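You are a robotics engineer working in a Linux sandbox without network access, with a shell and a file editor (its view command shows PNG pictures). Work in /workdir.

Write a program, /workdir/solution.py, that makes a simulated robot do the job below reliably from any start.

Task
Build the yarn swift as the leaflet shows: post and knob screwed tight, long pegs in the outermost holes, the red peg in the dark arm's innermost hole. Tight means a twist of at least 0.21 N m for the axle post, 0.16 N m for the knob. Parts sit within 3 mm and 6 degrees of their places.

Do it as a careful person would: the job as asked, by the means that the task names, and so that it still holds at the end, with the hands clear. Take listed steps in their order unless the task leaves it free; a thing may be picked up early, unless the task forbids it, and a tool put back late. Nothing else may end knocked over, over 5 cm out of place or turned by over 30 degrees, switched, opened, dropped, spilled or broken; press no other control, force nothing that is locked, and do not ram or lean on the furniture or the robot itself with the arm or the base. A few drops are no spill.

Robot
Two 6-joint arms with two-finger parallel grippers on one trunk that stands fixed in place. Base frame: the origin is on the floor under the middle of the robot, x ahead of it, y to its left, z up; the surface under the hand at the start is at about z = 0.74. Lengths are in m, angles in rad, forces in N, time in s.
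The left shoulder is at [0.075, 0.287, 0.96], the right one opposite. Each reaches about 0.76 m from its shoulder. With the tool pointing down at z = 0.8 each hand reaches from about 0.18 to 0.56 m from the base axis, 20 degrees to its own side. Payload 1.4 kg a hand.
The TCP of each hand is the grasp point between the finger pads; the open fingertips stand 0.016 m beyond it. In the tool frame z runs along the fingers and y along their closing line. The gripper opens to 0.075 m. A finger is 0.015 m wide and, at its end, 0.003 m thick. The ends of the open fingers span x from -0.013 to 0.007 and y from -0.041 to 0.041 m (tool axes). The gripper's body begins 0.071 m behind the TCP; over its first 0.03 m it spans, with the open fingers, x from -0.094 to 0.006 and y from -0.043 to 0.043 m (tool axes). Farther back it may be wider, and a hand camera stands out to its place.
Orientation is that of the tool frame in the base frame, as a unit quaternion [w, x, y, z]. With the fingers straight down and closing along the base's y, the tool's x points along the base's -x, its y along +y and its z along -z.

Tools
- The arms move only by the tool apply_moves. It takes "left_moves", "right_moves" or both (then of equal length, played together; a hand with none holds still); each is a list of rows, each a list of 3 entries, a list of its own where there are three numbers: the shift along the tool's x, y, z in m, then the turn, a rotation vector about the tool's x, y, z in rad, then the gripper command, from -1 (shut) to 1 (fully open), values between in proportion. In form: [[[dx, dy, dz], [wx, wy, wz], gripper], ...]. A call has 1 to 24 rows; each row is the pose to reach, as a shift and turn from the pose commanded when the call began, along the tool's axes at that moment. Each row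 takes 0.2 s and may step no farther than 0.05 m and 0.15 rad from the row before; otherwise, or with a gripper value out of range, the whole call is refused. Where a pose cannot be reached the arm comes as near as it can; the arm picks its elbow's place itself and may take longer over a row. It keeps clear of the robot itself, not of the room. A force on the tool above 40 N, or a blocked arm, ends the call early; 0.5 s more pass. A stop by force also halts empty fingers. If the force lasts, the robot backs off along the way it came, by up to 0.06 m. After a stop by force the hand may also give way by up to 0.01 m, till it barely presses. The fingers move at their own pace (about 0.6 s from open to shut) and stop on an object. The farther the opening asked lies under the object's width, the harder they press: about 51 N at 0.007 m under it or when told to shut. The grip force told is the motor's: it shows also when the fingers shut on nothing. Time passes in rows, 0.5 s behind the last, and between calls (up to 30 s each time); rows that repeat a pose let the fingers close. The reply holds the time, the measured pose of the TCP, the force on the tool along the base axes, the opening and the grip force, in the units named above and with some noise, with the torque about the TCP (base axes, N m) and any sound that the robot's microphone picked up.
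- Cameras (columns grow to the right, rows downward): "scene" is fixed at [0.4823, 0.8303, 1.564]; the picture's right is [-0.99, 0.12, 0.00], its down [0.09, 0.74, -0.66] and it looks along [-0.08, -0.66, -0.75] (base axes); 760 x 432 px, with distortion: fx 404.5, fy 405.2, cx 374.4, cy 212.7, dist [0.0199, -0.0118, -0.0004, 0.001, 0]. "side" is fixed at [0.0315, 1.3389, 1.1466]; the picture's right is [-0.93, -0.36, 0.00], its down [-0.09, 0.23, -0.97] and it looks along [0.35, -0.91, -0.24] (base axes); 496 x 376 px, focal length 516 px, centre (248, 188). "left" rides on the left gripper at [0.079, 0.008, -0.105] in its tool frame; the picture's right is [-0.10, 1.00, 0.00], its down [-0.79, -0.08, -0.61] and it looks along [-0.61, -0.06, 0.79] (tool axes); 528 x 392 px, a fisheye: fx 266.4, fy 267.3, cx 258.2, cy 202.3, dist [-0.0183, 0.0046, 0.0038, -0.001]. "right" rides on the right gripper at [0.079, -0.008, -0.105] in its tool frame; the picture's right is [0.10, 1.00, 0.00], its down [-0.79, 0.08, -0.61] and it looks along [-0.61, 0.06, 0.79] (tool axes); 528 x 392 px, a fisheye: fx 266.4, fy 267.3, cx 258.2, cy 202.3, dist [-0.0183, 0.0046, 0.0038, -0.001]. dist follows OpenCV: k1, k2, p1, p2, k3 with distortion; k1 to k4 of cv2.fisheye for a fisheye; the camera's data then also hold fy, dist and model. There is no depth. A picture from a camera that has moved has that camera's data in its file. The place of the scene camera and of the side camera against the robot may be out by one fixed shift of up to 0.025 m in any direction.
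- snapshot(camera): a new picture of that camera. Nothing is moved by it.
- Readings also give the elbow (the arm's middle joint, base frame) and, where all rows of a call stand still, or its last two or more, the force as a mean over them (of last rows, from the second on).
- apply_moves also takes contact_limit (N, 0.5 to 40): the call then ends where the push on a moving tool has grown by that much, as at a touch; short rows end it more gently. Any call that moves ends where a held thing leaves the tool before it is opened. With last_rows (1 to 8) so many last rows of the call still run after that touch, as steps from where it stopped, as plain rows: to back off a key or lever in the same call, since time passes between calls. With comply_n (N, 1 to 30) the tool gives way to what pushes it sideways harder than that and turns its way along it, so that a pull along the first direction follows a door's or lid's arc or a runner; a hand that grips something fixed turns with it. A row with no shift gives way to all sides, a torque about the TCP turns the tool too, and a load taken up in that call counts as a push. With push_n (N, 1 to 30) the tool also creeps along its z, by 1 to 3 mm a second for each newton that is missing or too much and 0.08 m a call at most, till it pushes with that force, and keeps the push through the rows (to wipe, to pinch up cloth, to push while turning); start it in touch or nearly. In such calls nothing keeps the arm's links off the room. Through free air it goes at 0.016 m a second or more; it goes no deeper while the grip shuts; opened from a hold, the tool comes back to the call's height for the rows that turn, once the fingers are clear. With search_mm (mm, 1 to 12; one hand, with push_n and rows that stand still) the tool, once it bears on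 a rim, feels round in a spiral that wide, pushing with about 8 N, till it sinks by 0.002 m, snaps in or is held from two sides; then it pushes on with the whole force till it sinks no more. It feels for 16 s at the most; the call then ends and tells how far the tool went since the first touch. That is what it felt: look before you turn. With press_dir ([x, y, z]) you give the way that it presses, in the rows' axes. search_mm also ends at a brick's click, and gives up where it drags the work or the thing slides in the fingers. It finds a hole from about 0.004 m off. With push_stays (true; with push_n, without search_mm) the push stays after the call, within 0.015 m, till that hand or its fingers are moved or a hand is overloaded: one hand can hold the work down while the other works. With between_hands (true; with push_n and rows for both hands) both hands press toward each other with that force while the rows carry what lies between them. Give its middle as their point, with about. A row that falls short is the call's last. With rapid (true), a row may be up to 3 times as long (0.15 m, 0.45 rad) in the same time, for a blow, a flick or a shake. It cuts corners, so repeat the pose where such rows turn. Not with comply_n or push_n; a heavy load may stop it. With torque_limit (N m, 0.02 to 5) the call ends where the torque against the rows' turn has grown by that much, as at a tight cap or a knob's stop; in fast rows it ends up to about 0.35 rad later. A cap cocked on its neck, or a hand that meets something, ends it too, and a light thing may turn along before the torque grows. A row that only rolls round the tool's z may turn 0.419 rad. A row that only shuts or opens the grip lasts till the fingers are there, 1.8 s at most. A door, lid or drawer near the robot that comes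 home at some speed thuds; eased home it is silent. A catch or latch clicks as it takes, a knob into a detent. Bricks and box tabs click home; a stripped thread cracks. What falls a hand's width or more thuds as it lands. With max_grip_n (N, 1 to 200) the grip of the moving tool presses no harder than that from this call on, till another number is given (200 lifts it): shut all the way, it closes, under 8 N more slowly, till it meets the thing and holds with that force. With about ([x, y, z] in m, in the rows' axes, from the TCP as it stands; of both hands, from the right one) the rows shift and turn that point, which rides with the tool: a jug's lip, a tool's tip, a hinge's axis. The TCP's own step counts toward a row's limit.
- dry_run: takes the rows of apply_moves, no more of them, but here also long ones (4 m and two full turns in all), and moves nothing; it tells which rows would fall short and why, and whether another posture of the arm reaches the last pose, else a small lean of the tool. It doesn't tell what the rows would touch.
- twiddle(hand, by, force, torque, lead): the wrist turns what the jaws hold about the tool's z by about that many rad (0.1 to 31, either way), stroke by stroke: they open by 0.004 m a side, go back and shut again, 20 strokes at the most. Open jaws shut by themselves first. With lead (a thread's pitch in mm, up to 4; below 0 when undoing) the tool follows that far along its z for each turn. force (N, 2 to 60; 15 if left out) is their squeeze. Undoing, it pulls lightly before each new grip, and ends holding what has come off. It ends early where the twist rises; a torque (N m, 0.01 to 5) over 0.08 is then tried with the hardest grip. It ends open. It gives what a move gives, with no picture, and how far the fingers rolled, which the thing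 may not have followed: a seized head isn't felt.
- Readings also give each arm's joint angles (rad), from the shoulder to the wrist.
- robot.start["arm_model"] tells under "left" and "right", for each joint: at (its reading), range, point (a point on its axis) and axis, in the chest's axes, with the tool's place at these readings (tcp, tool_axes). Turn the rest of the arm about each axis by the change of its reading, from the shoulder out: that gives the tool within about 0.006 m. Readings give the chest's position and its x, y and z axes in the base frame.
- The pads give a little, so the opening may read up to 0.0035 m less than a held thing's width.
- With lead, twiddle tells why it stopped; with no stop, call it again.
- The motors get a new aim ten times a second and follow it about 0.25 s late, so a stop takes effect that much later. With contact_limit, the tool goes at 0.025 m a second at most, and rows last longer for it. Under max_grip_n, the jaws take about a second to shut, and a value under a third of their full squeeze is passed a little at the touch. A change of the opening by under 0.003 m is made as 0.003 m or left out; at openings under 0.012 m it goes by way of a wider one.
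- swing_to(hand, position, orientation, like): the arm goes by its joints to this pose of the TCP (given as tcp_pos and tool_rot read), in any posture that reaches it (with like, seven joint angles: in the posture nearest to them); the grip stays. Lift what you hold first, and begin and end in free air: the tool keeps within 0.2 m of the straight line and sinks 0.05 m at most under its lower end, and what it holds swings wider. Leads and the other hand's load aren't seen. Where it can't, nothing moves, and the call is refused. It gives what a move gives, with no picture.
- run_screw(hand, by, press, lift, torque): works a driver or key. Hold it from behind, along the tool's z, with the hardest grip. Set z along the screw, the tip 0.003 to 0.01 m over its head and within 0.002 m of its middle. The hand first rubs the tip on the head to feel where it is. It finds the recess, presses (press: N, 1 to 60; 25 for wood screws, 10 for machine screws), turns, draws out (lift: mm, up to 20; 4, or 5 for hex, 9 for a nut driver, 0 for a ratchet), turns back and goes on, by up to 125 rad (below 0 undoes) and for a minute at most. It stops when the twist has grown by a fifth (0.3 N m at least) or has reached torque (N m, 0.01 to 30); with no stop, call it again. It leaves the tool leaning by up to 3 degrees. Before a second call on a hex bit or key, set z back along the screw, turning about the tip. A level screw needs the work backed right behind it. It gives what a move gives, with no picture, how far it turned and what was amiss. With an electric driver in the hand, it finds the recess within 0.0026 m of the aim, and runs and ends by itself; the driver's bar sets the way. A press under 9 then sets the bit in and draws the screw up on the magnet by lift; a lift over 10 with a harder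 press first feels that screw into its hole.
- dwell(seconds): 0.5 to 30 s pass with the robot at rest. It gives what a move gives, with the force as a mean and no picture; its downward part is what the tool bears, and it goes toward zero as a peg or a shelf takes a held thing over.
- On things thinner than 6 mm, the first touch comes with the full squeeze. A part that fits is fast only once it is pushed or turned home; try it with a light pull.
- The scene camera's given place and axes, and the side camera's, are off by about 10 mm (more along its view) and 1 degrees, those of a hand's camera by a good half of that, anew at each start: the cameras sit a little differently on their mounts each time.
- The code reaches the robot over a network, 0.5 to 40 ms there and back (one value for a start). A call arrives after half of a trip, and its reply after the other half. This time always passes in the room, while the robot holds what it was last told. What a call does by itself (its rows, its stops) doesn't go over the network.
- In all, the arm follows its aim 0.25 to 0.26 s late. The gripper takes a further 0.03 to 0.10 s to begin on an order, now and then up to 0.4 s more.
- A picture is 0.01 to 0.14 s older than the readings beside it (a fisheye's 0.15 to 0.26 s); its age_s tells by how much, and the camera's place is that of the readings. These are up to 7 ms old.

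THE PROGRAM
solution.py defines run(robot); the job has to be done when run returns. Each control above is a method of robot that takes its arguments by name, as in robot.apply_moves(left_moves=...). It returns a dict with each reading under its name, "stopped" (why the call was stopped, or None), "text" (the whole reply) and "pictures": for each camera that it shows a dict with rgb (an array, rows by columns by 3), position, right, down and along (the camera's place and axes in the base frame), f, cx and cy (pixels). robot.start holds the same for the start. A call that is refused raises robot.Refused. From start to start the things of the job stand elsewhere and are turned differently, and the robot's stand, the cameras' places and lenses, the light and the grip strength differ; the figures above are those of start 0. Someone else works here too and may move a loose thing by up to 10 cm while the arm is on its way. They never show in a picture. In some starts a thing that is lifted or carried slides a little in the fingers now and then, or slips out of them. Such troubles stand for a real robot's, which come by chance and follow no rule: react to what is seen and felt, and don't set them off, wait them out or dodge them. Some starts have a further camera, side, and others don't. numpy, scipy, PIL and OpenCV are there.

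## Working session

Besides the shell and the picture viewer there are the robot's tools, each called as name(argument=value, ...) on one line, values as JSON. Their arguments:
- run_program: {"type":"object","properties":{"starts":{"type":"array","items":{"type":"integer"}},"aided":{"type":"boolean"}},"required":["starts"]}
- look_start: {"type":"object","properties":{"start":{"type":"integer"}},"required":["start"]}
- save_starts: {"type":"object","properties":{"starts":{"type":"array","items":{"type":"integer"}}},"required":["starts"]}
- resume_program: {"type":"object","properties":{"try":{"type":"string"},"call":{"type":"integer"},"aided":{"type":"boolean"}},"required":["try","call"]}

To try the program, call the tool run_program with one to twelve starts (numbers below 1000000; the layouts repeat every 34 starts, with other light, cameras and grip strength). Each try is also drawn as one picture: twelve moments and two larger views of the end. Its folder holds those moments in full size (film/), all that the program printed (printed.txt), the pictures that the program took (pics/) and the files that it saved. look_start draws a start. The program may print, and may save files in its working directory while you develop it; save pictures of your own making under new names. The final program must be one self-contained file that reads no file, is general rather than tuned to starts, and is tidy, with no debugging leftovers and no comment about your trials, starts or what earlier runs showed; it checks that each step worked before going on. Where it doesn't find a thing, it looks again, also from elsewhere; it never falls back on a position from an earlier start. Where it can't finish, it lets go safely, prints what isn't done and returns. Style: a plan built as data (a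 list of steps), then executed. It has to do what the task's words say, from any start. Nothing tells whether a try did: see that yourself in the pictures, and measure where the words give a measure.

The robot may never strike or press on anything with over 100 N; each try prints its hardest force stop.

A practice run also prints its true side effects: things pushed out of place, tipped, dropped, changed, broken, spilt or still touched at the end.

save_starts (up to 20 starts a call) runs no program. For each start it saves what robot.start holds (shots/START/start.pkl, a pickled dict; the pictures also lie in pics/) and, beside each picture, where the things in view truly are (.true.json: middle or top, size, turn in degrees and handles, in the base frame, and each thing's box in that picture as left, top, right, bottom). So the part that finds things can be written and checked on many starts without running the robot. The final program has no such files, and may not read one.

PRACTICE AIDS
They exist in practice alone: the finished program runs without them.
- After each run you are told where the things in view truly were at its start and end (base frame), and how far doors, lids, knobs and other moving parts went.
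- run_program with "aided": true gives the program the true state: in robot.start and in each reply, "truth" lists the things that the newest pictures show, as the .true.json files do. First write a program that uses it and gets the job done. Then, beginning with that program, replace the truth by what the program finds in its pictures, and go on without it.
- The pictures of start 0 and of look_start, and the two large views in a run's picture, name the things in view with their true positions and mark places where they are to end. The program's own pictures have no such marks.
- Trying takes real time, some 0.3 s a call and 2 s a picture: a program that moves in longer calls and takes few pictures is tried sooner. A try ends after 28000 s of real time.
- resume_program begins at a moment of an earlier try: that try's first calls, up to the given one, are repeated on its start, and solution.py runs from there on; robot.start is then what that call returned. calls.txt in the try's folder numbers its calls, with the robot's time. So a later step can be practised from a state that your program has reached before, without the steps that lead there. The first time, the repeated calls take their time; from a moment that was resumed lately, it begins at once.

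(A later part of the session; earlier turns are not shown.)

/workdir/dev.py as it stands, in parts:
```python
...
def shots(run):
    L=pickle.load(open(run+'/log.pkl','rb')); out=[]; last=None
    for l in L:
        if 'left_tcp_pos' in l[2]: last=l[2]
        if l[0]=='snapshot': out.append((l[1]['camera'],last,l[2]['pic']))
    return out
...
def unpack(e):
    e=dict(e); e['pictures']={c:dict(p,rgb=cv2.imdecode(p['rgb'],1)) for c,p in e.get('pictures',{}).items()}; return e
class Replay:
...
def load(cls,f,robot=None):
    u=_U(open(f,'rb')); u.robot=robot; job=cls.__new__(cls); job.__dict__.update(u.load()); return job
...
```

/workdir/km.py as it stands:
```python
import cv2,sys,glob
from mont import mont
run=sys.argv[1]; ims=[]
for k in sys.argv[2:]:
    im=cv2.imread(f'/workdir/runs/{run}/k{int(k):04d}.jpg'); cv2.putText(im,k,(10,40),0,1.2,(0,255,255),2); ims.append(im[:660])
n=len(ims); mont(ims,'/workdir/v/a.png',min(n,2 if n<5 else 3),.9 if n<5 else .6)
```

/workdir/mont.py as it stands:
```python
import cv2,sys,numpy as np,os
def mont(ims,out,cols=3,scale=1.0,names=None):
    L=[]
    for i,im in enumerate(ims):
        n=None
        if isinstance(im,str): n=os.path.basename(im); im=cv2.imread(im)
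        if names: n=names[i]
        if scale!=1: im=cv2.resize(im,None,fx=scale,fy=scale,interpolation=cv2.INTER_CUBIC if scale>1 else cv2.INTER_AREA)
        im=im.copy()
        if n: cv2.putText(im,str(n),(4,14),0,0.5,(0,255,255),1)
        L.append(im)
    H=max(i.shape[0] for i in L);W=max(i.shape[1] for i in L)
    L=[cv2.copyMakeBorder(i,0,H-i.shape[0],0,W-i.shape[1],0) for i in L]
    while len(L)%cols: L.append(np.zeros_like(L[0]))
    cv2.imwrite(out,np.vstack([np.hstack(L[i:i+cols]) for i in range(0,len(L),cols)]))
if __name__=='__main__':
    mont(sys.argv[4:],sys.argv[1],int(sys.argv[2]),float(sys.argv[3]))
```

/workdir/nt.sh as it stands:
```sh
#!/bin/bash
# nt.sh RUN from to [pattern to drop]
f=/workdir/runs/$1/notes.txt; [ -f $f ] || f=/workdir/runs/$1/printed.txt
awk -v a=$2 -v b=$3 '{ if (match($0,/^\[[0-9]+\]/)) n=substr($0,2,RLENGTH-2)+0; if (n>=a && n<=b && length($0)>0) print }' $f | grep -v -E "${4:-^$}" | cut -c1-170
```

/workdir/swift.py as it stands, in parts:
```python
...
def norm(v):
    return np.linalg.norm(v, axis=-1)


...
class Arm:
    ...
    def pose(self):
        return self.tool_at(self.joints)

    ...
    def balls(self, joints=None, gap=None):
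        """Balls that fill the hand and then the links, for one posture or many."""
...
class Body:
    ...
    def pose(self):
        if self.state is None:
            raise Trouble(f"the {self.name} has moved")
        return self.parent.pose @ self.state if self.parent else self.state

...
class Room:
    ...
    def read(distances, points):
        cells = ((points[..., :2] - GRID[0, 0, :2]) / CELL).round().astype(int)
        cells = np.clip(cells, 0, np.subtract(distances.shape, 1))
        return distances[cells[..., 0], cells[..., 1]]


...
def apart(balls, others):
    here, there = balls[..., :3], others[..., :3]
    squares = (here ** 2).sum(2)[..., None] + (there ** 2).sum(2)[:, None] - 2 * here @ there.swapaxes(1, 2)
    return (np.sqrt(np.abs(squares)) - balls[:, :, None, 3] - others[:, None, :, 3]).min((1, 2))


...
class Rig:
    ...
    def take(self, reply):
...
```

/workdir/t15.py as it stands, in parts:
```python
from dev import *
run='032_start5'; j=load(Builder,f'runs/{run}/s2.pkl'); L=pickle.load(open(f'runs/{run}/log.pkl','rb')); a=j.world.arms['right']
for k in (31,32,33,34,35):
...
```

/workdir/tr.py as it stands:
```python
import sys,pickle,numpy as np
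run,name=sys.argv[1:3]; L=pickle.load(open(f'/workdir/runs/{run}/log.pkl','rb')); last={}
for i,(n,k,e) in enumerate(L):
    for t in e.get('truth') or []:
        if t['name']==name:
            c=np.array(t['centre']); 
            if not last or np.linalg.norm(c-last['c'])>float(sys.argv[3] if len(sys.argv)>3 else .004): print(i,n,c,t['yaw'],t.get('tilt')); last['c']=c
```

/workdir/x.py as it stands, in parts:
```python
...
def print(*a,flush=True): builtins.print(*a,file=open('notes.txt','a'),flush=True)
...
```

```bash
cd /workdir; python3 km.py 035_start101 220 223 228 232 236 251; export OMP_NUM_THREADS=1; cat > t28.py <<'E'
"""all 'would meet' stops in the logs with my model's clearances"""
from dev import *
import re
class J(Builder): pass
for d in sorted(glob.glob('runs/02[4-9]_*')+glob.glob('runs/03*_*')):
    try: N=open(d+'/notes.txt').read()
    except Exception: continue
    m=re.findall(r'\[(\d+)\] STOP.*?(would meet [^;]*|joint limit[^;]*|out of reach)',N)
    m2=re.findall(r'\[(\d+)\] STOP.*?row \d+: ([^;]*)',N)
    if m2: print(d,len(m2),m2[:3])
E
python3 t28.py
```

```text
runs/027_start2 6 [('70', "the arm can't take that pose from this posture"), ('77', 'joint 4 at its end (1 is at the shoulder)'), ('80', 'joint 4 at its end (1 is at the shoulder)')]
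runs/027_start24 1 [('457', "the arm would meet the robot's body")]
runs/035_start100 16 [('841', 'the arm would meet the other arm'), ('843', 'the arm would meet the other arm'), ('845', 'the arm would meet the other arm')]
runs/035_start104 5 [('769', 'joint 4 at its end (1 is at the shoulder)'), ('770', 'joint 4 at its end (1 is at the shoulder)'), ('773', 'joint 4 at its end (1 is at the shoulder)')][ WARN:0@0.026] global loadsave.cpp:275 findDecoder imread_('/workdir/runs/035_start101/k0232.jpg'): can't open/read file: check file path/integrity
Traceback (most recent call last):
  File "/workdir/km.py", line 5, in <module>
    im=cv2.imread(f'/workdir/runs/{run}/k{int(k):04d}.jpg'); cv2.putText(im,k,(10,40),0,1.2,(0,255,255),2); ims.append(im[:660])
                                                                                                                       ~~^^^^^^
TypeError: 'NoneType' object is not subscriptable
```

View /workdir/v/a.png

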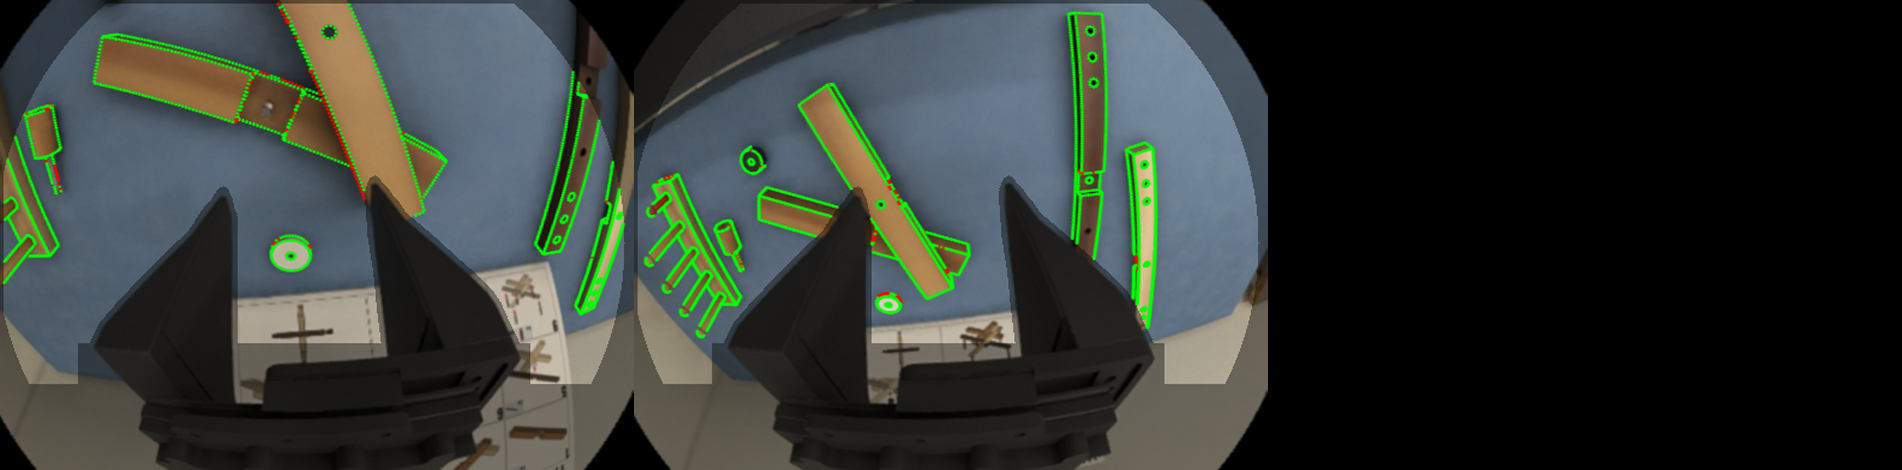

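```bash
cd /workdir; ls runs/035_start101/k02[2-5]*; python3 km.py 035_start101 220 223 226 228 236 251
```

```text
runs/035_start101/k0220.jpg
runs/035_start101/k0223.jpg
runs/035_start101/k0226.jpg
runs/035_start101/k0228.jpg
runs/035_start101/k0231.jpg
runs/035_start101/k0234.jpg
runs/035_start101/k0236.jpg
runs/035_start101/k0239.jpg
runs/035_start101/k0243.jpg
runs/035_start101/k0245.jpg
runs/035_start101/k0248.jpg
runs/035_start101/k0251.jpg
runs/035_start101/k0254.jpg
runs/035_start101/k0257.jpg
runs/035_start101/k0259.jpg
```

View /workdir/v/a.png

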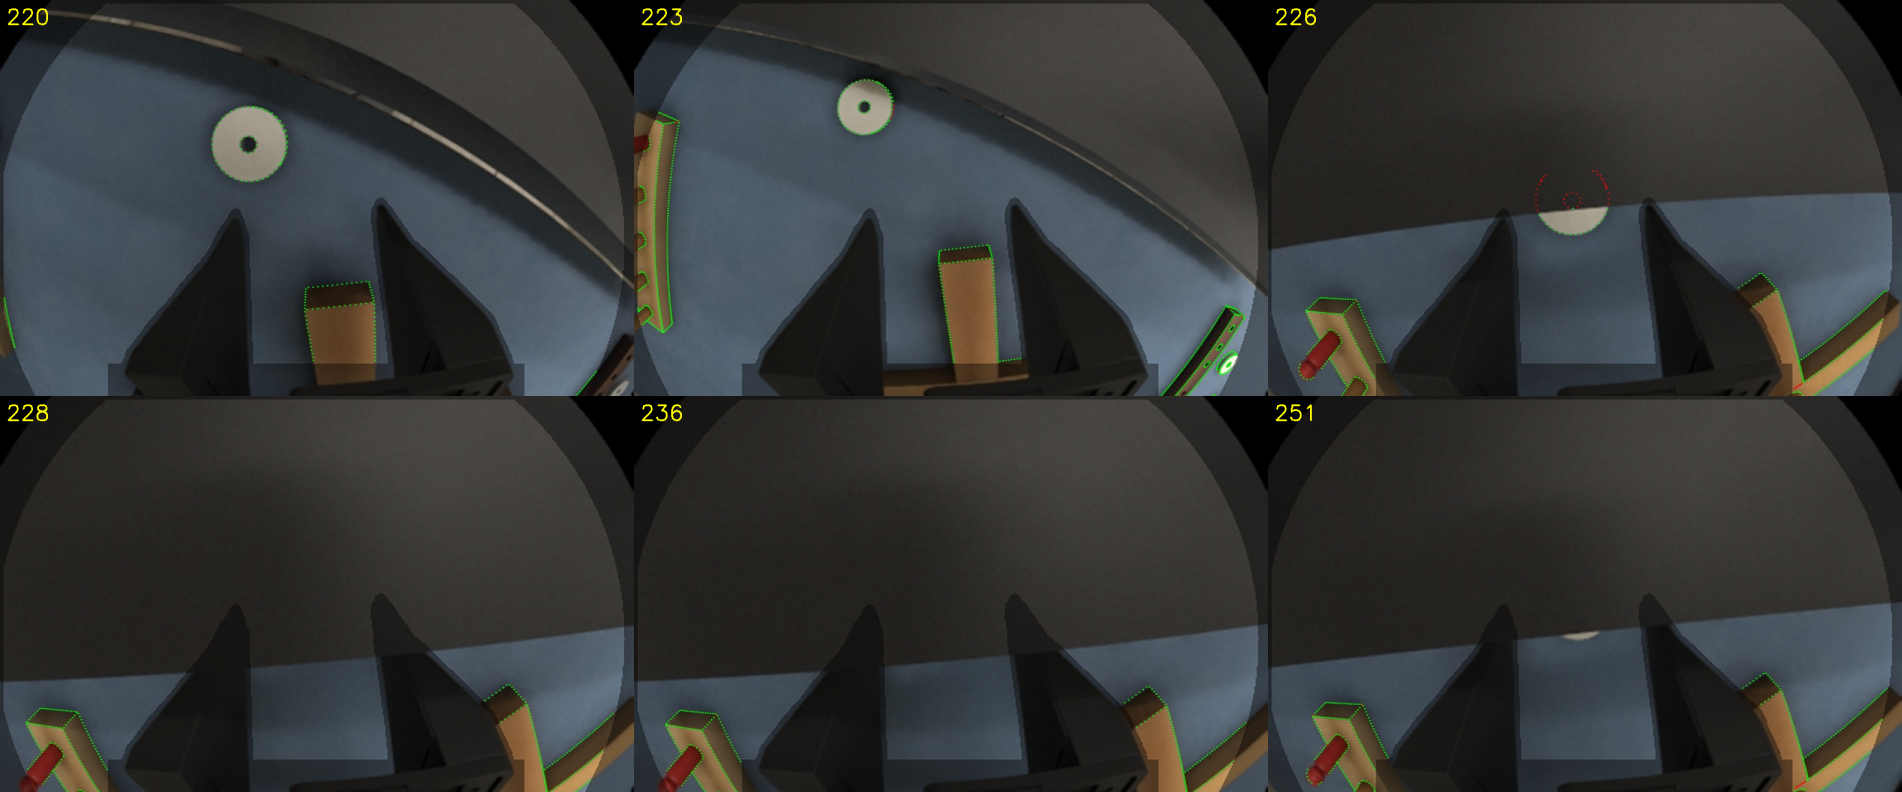

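```bash
cd /workdir; export OMP_NUM_THREADS=1; cat > t29.py <<'E'
from dev import *
R=Replay('runs/035_start100'); j=load(Builder,'runs/035_start100/s16.pkl',R)
for n in (841,843,845,849):
    j.take(R.log[n][2]); l,r=j.arms
    for tag in ('true','read'):
        st=l.state,r.state
        if tag=='read': l.state=r.state=0*l.state
        a,b=l.balls(),r.balls(); d=norm(a[:,None,:3]-b[None,:,:3])-a[:,None,3]-b[None,:,3]; i,k=np.unravel_index(d.argmin(),d.shape)
        print(n,tag,round(d.min()*1000),i,k,len(a),a[i],b[k],l.pose[:3,3],r.pose[:3,3]); l.state,r.state=st
print(j.arms[1].balls()[-9:])
print(j.arms[0].balls()[-9:])
# least as-read distance in all runs that was accepted
best=[]
for d in sorted(glob.glob('runs/03[2-5]_*')):
    L=pickle.load(open(d+'/log.pkl','rb')); m=(1,0)
    for n,(c,k,e) in enumerate(L):
        if c=='apply_moves' and 'left_tcp_pos' in e and (e['left_tcp_pos'][1]<-.12 or e['right_tcp_pos'][1]>.15):
            j.take(e); l,r=j.arms; l.state=r.state=0*l.state; m=min(m,(float(apart(l.balls()[None],r.balls()[None])[0]),n))
    best.append((round(m[0]*1000),d[5:],m[1]))
print(sorted(best)[:10])
E
python3 t29.py; ./nt.sh 035_start102 605 800 'lower|press|held' | cut -c1-150 | head -50
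```

```text
841 true 9 41 1 72 [ 0.26  -0.261  0.966  0.013] [ 0.258 -0.278  0.985  0.003] [ 0.286 -0.292  0.852] [ 0.263 -0.297  0.999]
841 read 0 42 0 72 [ 0.265 -0.274  0.978  0.013] [ 0.258 -0.286  0.987  0.003] [ 0.272 -0.307  0.866] [ 0.258 -0.304  1.001]
843 true 9 41 1 72 [ 0.26  -0.261  0.967  0.013] [ 0.258 -0.278  0.985  0.003] [ 0.286 -0.292  0.852] [ 0.263 -0.297  0.999]
843 read 1 42 0 72 [ 0.265 -0.273  0.978  0.013] [ 0.258 -0.286  0.987  0.003] [ 0.272 -0.307  0.866] [ 0.258 -0.304  1.001]
845 true 8 41 1 72 [ 0.258 -0.262  0.967  0.013] [ 0.259 -0.277  0.985  0.003] [ 0.285 -0.293  0.853] [ 0.263 -0.297  0.999]
845 read -1 42 0 72 [ 0.263 -0.274  0.978  0.013] [ 0.258 -0.286  0.987  0.003] [ 0.271 -0.308  0.867] [ 0.258 -0.304  1.001]
849 true 9 41 1 72 [ 0.259 -0.262  0.966  0.013] [ 0.259 -0.277  0.985  0.003] [ 0.285 -0.293  0.852] [ 0.263 -0.297  0.999]
849 read 0 42 0 72 [ 0.264 -0.274  0.977  0.013] [ 0.258 -0.286  0.987  0.003] [ 0.271 -0.308  0.866] [ 0.258 -0.304  1.001]
[[ 0.306 -0.296  1.239  0.045]
 [ 0.243 -0.297  1.236  0.04 ]
 [ 0.18  -0.298  1.233  0.045]
 [ 0.117 -0.3    1.23   0.05 ]
 [ 0.054 -0.301  1.227  0.05 ]
 [ 0.058 -0.301  1.148  0.045]
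 [ 0.063 -0.301  1.055  0.045]
 [ 0.068 -0.301  0.963  0.055]
 [ 0.048 -0.302  0.903  0.055]]
[[ 0.289 -0.125  1.021  0.045]
 [ 0.262 -0.072  1.041  0.04 ]
 [ 0.235 -0.019  1.062  0.045]
 [ 0.208  0.034  1.082  0.05 ]
 [ 0.18   0.087  1.102  0.05 ]
 [ 0.15   0.146  1.059  0.045]
 [ 0.115  0.215  1.009  0.045]
 [ 0.08   0.284  0.958  0.055]
 [ 0.072  0.302  0.898  0.055]]
[(-1, '035_start100', 845), (15, '032_start5', 557), (16, '033_start26', 669), (18, '032_start19', 443), (27, '035_start107', 301), (28, '033_start23', 674), (29, '033_start73', 369), (36, '033_start88', 110), (39, '032_start22', 628), (42, '033_start32', 84)]
[608] TESTDROP long peg 2 [ 0.456 -0.057  0.878] 0.386
[613] holes [np.float64(-6.2), np.float64(-6.1), np.float64(-6.1), np.float64(-6.0)]
[613] rotor -30.0
[613] sweep -30.0 left light arm [-0.113  0.     0.019] 1.626
[626] rotor 0.833
[626] hop long peg 2 left [0.011 0.    0.084] 1.571 [0.335 0.537 0.748]
[644] rotor 32.029
[644] sweep 32.029 left light arm [-0.113  0.     0.019] 1.624
[655] ASTRAY dark arm [[  0.2  128.17]] [0.   0.56] [0.387 0.153 0.817]
[655]    -> [0.386 0.153 0.817]
[655] rotor 0.42
[655] hop long peg 2 left [0.008 0.    0.092] 2.356 [0.336 0.336 0.82 ]
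[679] up 0.1 0.02
[695] seat long peg 2 [-0.   0.1 -0.  -0.3 -0.5 -0. ] True [ 1.   22.56]
MARK s13 call 695
[695] holes [np.float64(-1.1), np.float64(-0.9), np.float64(-0.5), np.float64(-0.2)]
[695] hop long peg 3 right [-0.001  0.     0.087] 2.618 [ 0.441 -0.028  0.822]
[724] seat long peg 3 [-0.1  0.2  0.  -0.6  0.7 -0. ] True [ 0.87 67.6 ]
MARK s14 call 724
[724] holes [np.float64(-2.4), np.float64(-1.2), np.float64(-1.1), np.float64(-0.5)]
[724] rotor -89.542
[724] sweep -89.542 left dark arm [ 0.113 -0.     0.019] 1.563
[737] rotor 0.469
[737] hop long peg 4 right [-0.002  0.     0.086] 2.356 [ 0.438 -0.028  0.821]
[749] TESTDROP long peg 4 [ 0.505 -0.059  0.848] 9.835
[754] holes [np.float64(-7.9), np.float64(-6.5), np.float64(-6.3), np.float64(-6.1)]
[754] rotor -15.0
[754] sweep -15.0 left light arm [ 0.113 -0.     0.019] 1.567
[757] ASTRAY base [[ 0.99 70.36]] [0.   0.43] [0.388 0.154 0.74 ]
[757]    -> [0.388 0.151 0.74 ]
[766] rotor -1.31
[770] holes [np.float64(-7.9), np.float64(-6.4), np.float64(-6.3), np.float64(-6.1)]
[770] rotor -15.0
[770] sweep -15.0 left light arm [ 0.113 -0.     0.019] 1.565
[772] ASTRAY dark arm [[ 0.29 98.35]] [0.  0.5] [0.386 0.155 0.817]
[772]    -> [0.386 0.155 0.817]
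[774] ASTRAY dark arm [[ 0.31 98.65]] [0.   0.34] [0.386 0.155 0.817]
[774]    -> [0.386 0.155 0.817]
[781] ASTRAY dark arm [[  0.11 100.13]] [0.   0.42] [0.386 0.154 0.817]
[781]    -> [0.386 0.154 0.817]
[781] rotor -0.054
[784] ASTRAY dark arm [[  0.2  114.76]] [0.   0.52] [0.386 0.154 0.817]
[784]    -> [0.386 0.154 0.817]
[785] holes [np.float64(-7.8), np.float64(-6.4), np.float64(-6.4), np.float64(-6.1)]
[785] rotor 0.0
[788] ASTRAY dark arm [[  0.18 114.58]] [0.   0.58] [0.386 0.154 0.817]
[788]    -> [0.386 0.154 0.817]
[789] holes [np.float64(-7.8), np.float64(-6.4), np.float64(-6.4), np.float64(-6.1)]
[789] rotor 0.0
[791] holes [np.float64(-7.8), np.float64(-6.4), np.float64(-6.4), np.float64(-6.1)]
```

```bash
cd /workdir; ./nt.sh 035_start105 770 840 'lower|press' | cut -c1-150 | head -24; echo;  ./nt.sh 035_start104 710 830 'lower|press' | cut -c1-170 | head -40
```

```text
[772]   held long peg 4 [0. 0. 0. 0. 0. 0.] [1.   7.16]
[773] TESTDROP long peg 4 [ 0.518 -0.22   0.821] 3.177
[782] holes [np.float64(-7.7), np.float64(-6.5), np.float64(-6.4), np.float64(-6.1)]
[782] hop long peg 4 right [-0.01  -0.     0.079] 1.047 [ 0.373 -0.175  0.748]
[784] ASTRAY long peg 4 [[ 0.2 68.9]] [0. 1.] [ 0.554 -0.226  0.748]
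[784]    -> [ 0.536 -0.217  0.748]
[788] holes [np.float64(-7.7), np.float64(-6.5), np.float64(-6.4), np.float64(-6.1)]
[788] hop long peg 4 right [-0.01  -0.     0.079] 1.047 [ 0.373 -0.175  0.748]
[797] ASTRAY long peg 4 [[ 0.02 56.  ]] [0. 1.] [ 0.532 -0.216  0.778]
[797]    -> [ 0.536 -0.215  0.799]
[797]   held long peg 4 [0. 0. 0. 0. 0. 0.] [ 0.7 43.9]
[800]   held long peg 4 [-0.1 -0.  -0.3  0.   0.1  0. ] [ 0.77 43.88]
[800] holes [np.float64(-7.7), np.float64(-6.5), np.float64(-6.4), np.float64(-6.1)]
[803]   held long peg 4 [-0.  -0.1 -0.4  0.   0.1  0. ] [ 0.7  42.96]
[803] holes [np.float64(-7.7), np.float64(-6.5), np.float64(-6.4), np.float64(-6.1)]
[806]   held long peg 4 [-0.  -0.  -0.2  0.1  0.1  0.1] [ 0.77 43.96]
[806] TROUBLE in recover there is no place for the long peg 4
[806] holes [np.float64(-7.7), np.float64(-6.5), np.float64(-6.4), np.float64(-6.1)]
[809]   held long peg 4 [-0. -0.  0. -0.  0. -0.] [ 0.77 43.96]
[809] holes [np.float64(-7.7), np.float64(-6.5), np.float64(-6.4), np.float64(-6.1)]
[812]   held long peg 4 [-0.   0.   0.1  0.  -0.   0. ] [ 0.75 43.96]
[812] holes [np.float64(-7.7), np.float64(-6.5), np.float64(-6.4), np.float64(-6.1)]
[815]   held long peg 4 [ 0. -0.  0. -0.  0. -0.] [ 0.73 43.96]
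[815] TROUBLE in recover there is no place for the long peg 4

[712]   held long peg 4 [0. 0. 0. 0. 0. 0.] [ 0.85 55.  ]
[713] TESTDROP long peg 4 [ 0.501 -0.174  0.859] 2.143
[718] holes [np.float64(-8.0), np.float64(-6.5), np.float64(-6.1), np.float64(-3.6)]
[718] rotor 88.206
[718] sweep 88.206 left dark arm [ 0.113 -0.     0.019] 1.56
[732] ASTRAY dark arm [[  0.06 126.8 ]] [0.05 0.48] [0.381 0.125 0.817]
[732]    -> [0.381 0.124 0.817]
[732] rotor 2.688
[732] hop long peg 4 right [-0.011 -0.     0.081] 1.309 [0.565 0.173 0.821]
[742]   held long peg 4 [0. 0. 0. 0. 0. 0.] [ 0.92 59.  ]
[747]   held long peg 4 [-0.1  0.  -0.   0.   0.1  0.1] [ 0.95 57.  ]
[750]   held long peg 4 [-0.  -0.   0.1 -0.   0.  -0. ] [ 0.95 57.  ]
[758] STOP stopped in row 24 (right hand): the arm was blocked; the commanded pose is now the measured one ["right joints allow a turn about the tool's z of: [1.92, -2.09
[761]   held long peg 4 [ 0.2 -0.2 -0.5 -0.1  0.4 -0.2] [ 0.4 60. ]
[765] ASTRAY long peg 4 [[ 0.29 60.  ]] [0. 1.] [ 0.58  -0.098  0.758]
[765]    -> [ 0.58  -0.098  0.764]
[765]   held long peg 4 [-1.8  0.  -5.2  0.   3.3  0.1] [ 0.93 59.  ]
[769] STOP None ['right hand out of reach, approached as far as the arm can: row 5 (row 5: joint 4 at its end (1 is at the shoulder); short by 0.009 m and 0.017 rad)', "r
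[769] TROUBLE in recover the right arm was stopped on its way
[769] holes [np.float64(-3.7), np.float64(-1.9), np.float64(-1.8), np.float64(-1.7)]
[769] rotor -87.007
[769] sweep -87.007 left dark arm [ 0.113 -0.     0.019] 1.564
[770] STOP None ['right hand out of reach, approached as far as the arm can: row 3 (row 3: joint 4 at its end (1 is at the shoulder); short by 0.011 m and 0.035 rad)', "r
[773] STOP None ['right hand out of reach, approached as far as the arm can: row 2 (row 2: joint 4 at its end (1 is at the shoulder); short by 0.005 m and 0.0 rad)', "rig
[773] holes [np.float64(-3.7), np.float64(-1.9), np.float64(-1.8), np.float64(-1.7)]
[773] rotor -87.007
[773] sweep -87.007 left dark arm [ 0.113 -0.     0.019] 1.564
[774] STOP None ['right hand out of reach, approached as far as the arm can: row 4 (row 4: joint 4 at its end (1 is at the shoulder); short by 0.01 m and 0.035 rad)', "ri
[777] STOP None ['right hand out of reach, approached as far as the arm can: row 2 (row 2: joint 4 at its end (1 is at the shoulder); short by 0.007 m and 0.0 rad)', "rig
[777] holes [np.float64(-3.7), np.float64(-1.9), np.float64(-1.8), np.float64(-1.7)]
[777] rotor -87.007
[777] sweep -87.007 left dark arm [ 0.113 -0.     0.019] 1.564
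[790] rotor -0.938
[790] hop long peg 4 right [-0.01  -0.     0.089] 2.094 [ 0.442 -0.055  0.821]
[801]   held long peg 4 [0. 0. 0. 0. 0. 0.] [ 0.95 62.65]
[805]   held long peg 4 [-0.2  0.   0.4 -0.1 -0.3  0.1] [ 1.   62.66]
[808]   held long peg 4 [-0.1 -0.   0.4  0.  -0.3 -0. ] [ 0.97 62.67]
[823] seat long peg 4 [-0.2  0.   0.   0.5 -0.4  0. ] None [ 0.43 59.  ]
[825] seat2 long peg 4 [-7.4  3.   4.6  0.3  0.2  0. ] True
```

```bash
cd /workdir; ls runs/035_start105/k07[7-9]* | tr '\n' ' '; python3 km.py 035_start105 772 779 782 784 792 797; cp v/a.png v/b.png; ls runs/035_start107/k03[3-6]* runs/035_start103/k03[4-7]*| tr '\n' ' ';  python3 tr.py 035_start107 knob | tail -n 22 | head -8; grep -n -E "TESTDROP|hop knob|TROUBLE" runs/034_start37/notes.txt | head
```

```text
runs/035_start105/k0772.jpg runs/035_start105/k0778.jpg runs/035_start105/k0780.jpg runs/035_start105/k0782.jpg runs/035_start105/k0784.jpg runs/035_start105/k0788.jpg runs/035_start105/k0790.jpg runs/035_start105/k0792.jpg runs/035_start105/k0797.jpg runs/035_start103/k0340.jpg runs/035_start103/k0342.jpg runs/035_start103/k0347.jpg runs/035_start103/k0352.jpg runs/035_start103/k0355.jpg runs/035_start103/k0357.jpg runs/035_start103/k0359.jpg runs/035_start103/k0362.jpg runs/035_start103/k0365.jpg runs/035_start103/k0367.jpg runs/035_start103/k0370.jpg runs/035_start103/k0373.jpg runs/035_start103/k0376.jpg runs/035_start103/k0379.jpg runs/035_start107/k0332.jpg runs/035_start107/k0338.jpg runs/035_start107/k0341.jpg runs/035_start107/k0344.jpg runs/035_start107/k0346.jpg runs/035_start107/k0351.jpg runs/035_start107/k0353.jpg runs/035_start107/k0358.jpg runs/035_start107/k0361.jpg runs/035_start107/k0363.jpg runs/035_start107/k0368.jpg 509 apply_moves [0.393 0.157 0.874] 26.0 176
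512 apply_moves [0.394 0.156 0.868] 26.0 176
521 apply_moves [0.393 0.157 0.874] 26.0 176
524 apply_moves [0.395 0.155 0.868] 26.0 176
525 apply_moves [0.393 0.156 0.874] 26.0 176
528 apply_moves [0.394 0.156 0.868] 26.0 176
533 apply_moves [0.391 0.156 0.872] 26.0 176
536 apply_moves [0.395 0.154 0.868] 26.0 176
7:[40] TESTDROP washer 2 [0.511 0.276 0.766] 11.941
8:[42] TROUBLE set out the base : drop washer 2
75:[296] TROUBLE put the first washer on : the washer 1 doesn't go in
129:[408] hop knob right [-0.004  0.     0.019] 2.618 [ 0.315 -0.04   0.74 ]
131:[420] TESTDROP knob [ 0.433 -0.058  0.805] 5.977
132:[422] TROUBLE screw the knob tight : drop knob
133:[432] hop knob right [-0.003  0.     0.018] 3.142 [ 0.28 -0.08  0.74]
136:[448] hop knob left [-0.003 -0.     0.018] 3.142 [0.401 0.151 0.846]
150:[519] TROUBLE screw the knob tight : the fingers missed the knob[ WARN:0@0.011] global loadsave.cpp:275 findDecoder imread_('/workdir/runs/035_start105/k0779.jpg'): can't open/read file: check file path/integrity
Traceback (most recent call last):
  File "/workdir/km.py", line 5, in <module>
    im=cv2.imread(f'/workdir/runs/{run}/k{int(k):04d}.jpg'); cv2.putText(im,k,(10,40),0,1.2,(0,255,255),2); ims.append(im[:660])
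                                                                                                                       ~~^^^^^^
TypeError: 'NoneType' object is not subscriptable
```

View /workdir/v/b.png

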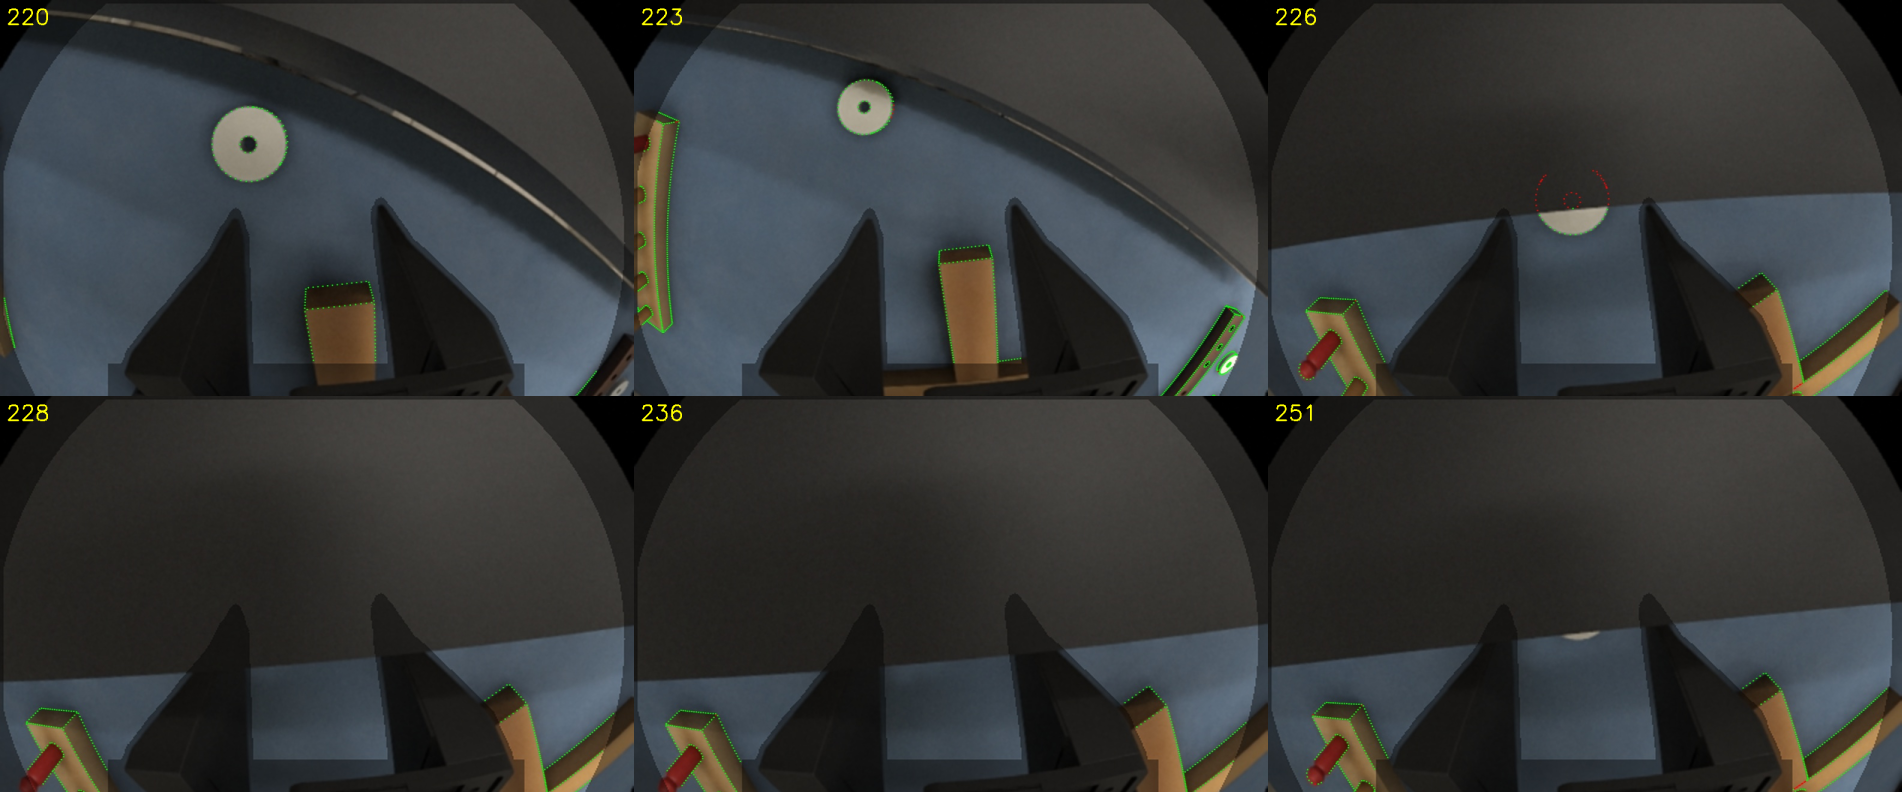

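```bash
cd /workdir; cat > km.py <<'E'
import cv2,sys,glob,os
from mont import mont
ims=[]
if os.path.exists('/workdir/v/a.png'): os.remove('/workdir/v/a.png')
for k in sys.argv[1:]:
    if '_' in k: run=k; have=[int(f[-8:-4]) for f in glob.glob(f'/workdir/runs/{run}/k0*.jpg')+glob.glob(f'/workdir/runs/{run}/k1*.jpg')]; continue
    k=min(have,key=lambda h:abs(h-int(k)))
    im=cv2.imread(f'/workdir/runs/{run}/k{k:04d}.jpg'); cv2.putText(im,f'{run[9:]}:{k}',(10,40),0,1.2,(0,255,255),2); ims.append(im[:660])
n=len(ims); mont(ims,'/workdir/v/a.png',min(n,2 if n<5 else 3),.9 if n<5 else .6)
E
python3 km.py 035_start105 778 780 782 784 792 797; cp v/a.png v/b.png; cat > kn.py <<'E'
from dev import *
ims=[]
for run,ks in (('035_start107',(322,324,344,346)),('034_start37',(412,414,436,438)),('035_start103',(340,342,355,357))):
    L=pickle.load(open(f'runs/{run}/log.pkl','rb')); sn=[i for i,l in enumerate(L) if l[0]=='snapshot']
    for k in ks:
        k=min(sn,key=lambda h:abs(h-k)); p=list(unpack(L[k][2])['pictures'].values())[0]; im=p['rgb'][...,::-1]
        t=[t for t in L[k][2]['truth'] if t['name']=='knob']
        if not t: continue
        b=t[0].get('box') or t[0].get('boxes'); 
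        if isinstance(b,dict): b=list(b.values())[0]
        cx,cy=(int((b[0]+b[2])/2),int((b[1]+b[3])/2)) if b else (258,150)
        c=cv2.getRectSubPix(np.ascontiguousarray(im),(110,110),(cx,cy)); c=(255*(c/255.)**.55).astype(np.uint8); c=cv2.resize(c,None,fx=4,fy=4,interpolation=cv2.INTER_CUBIC)
        cv2.putText(c,f'{run[9:]}:{k} tilt {t[0]["tilt"]}',(10,30),0,.9,(0,255,255),2); ims.append(c)
mont(ims,'v/a.png',4,.8)
E
python3 kn.py
```

```text
(no output)
```

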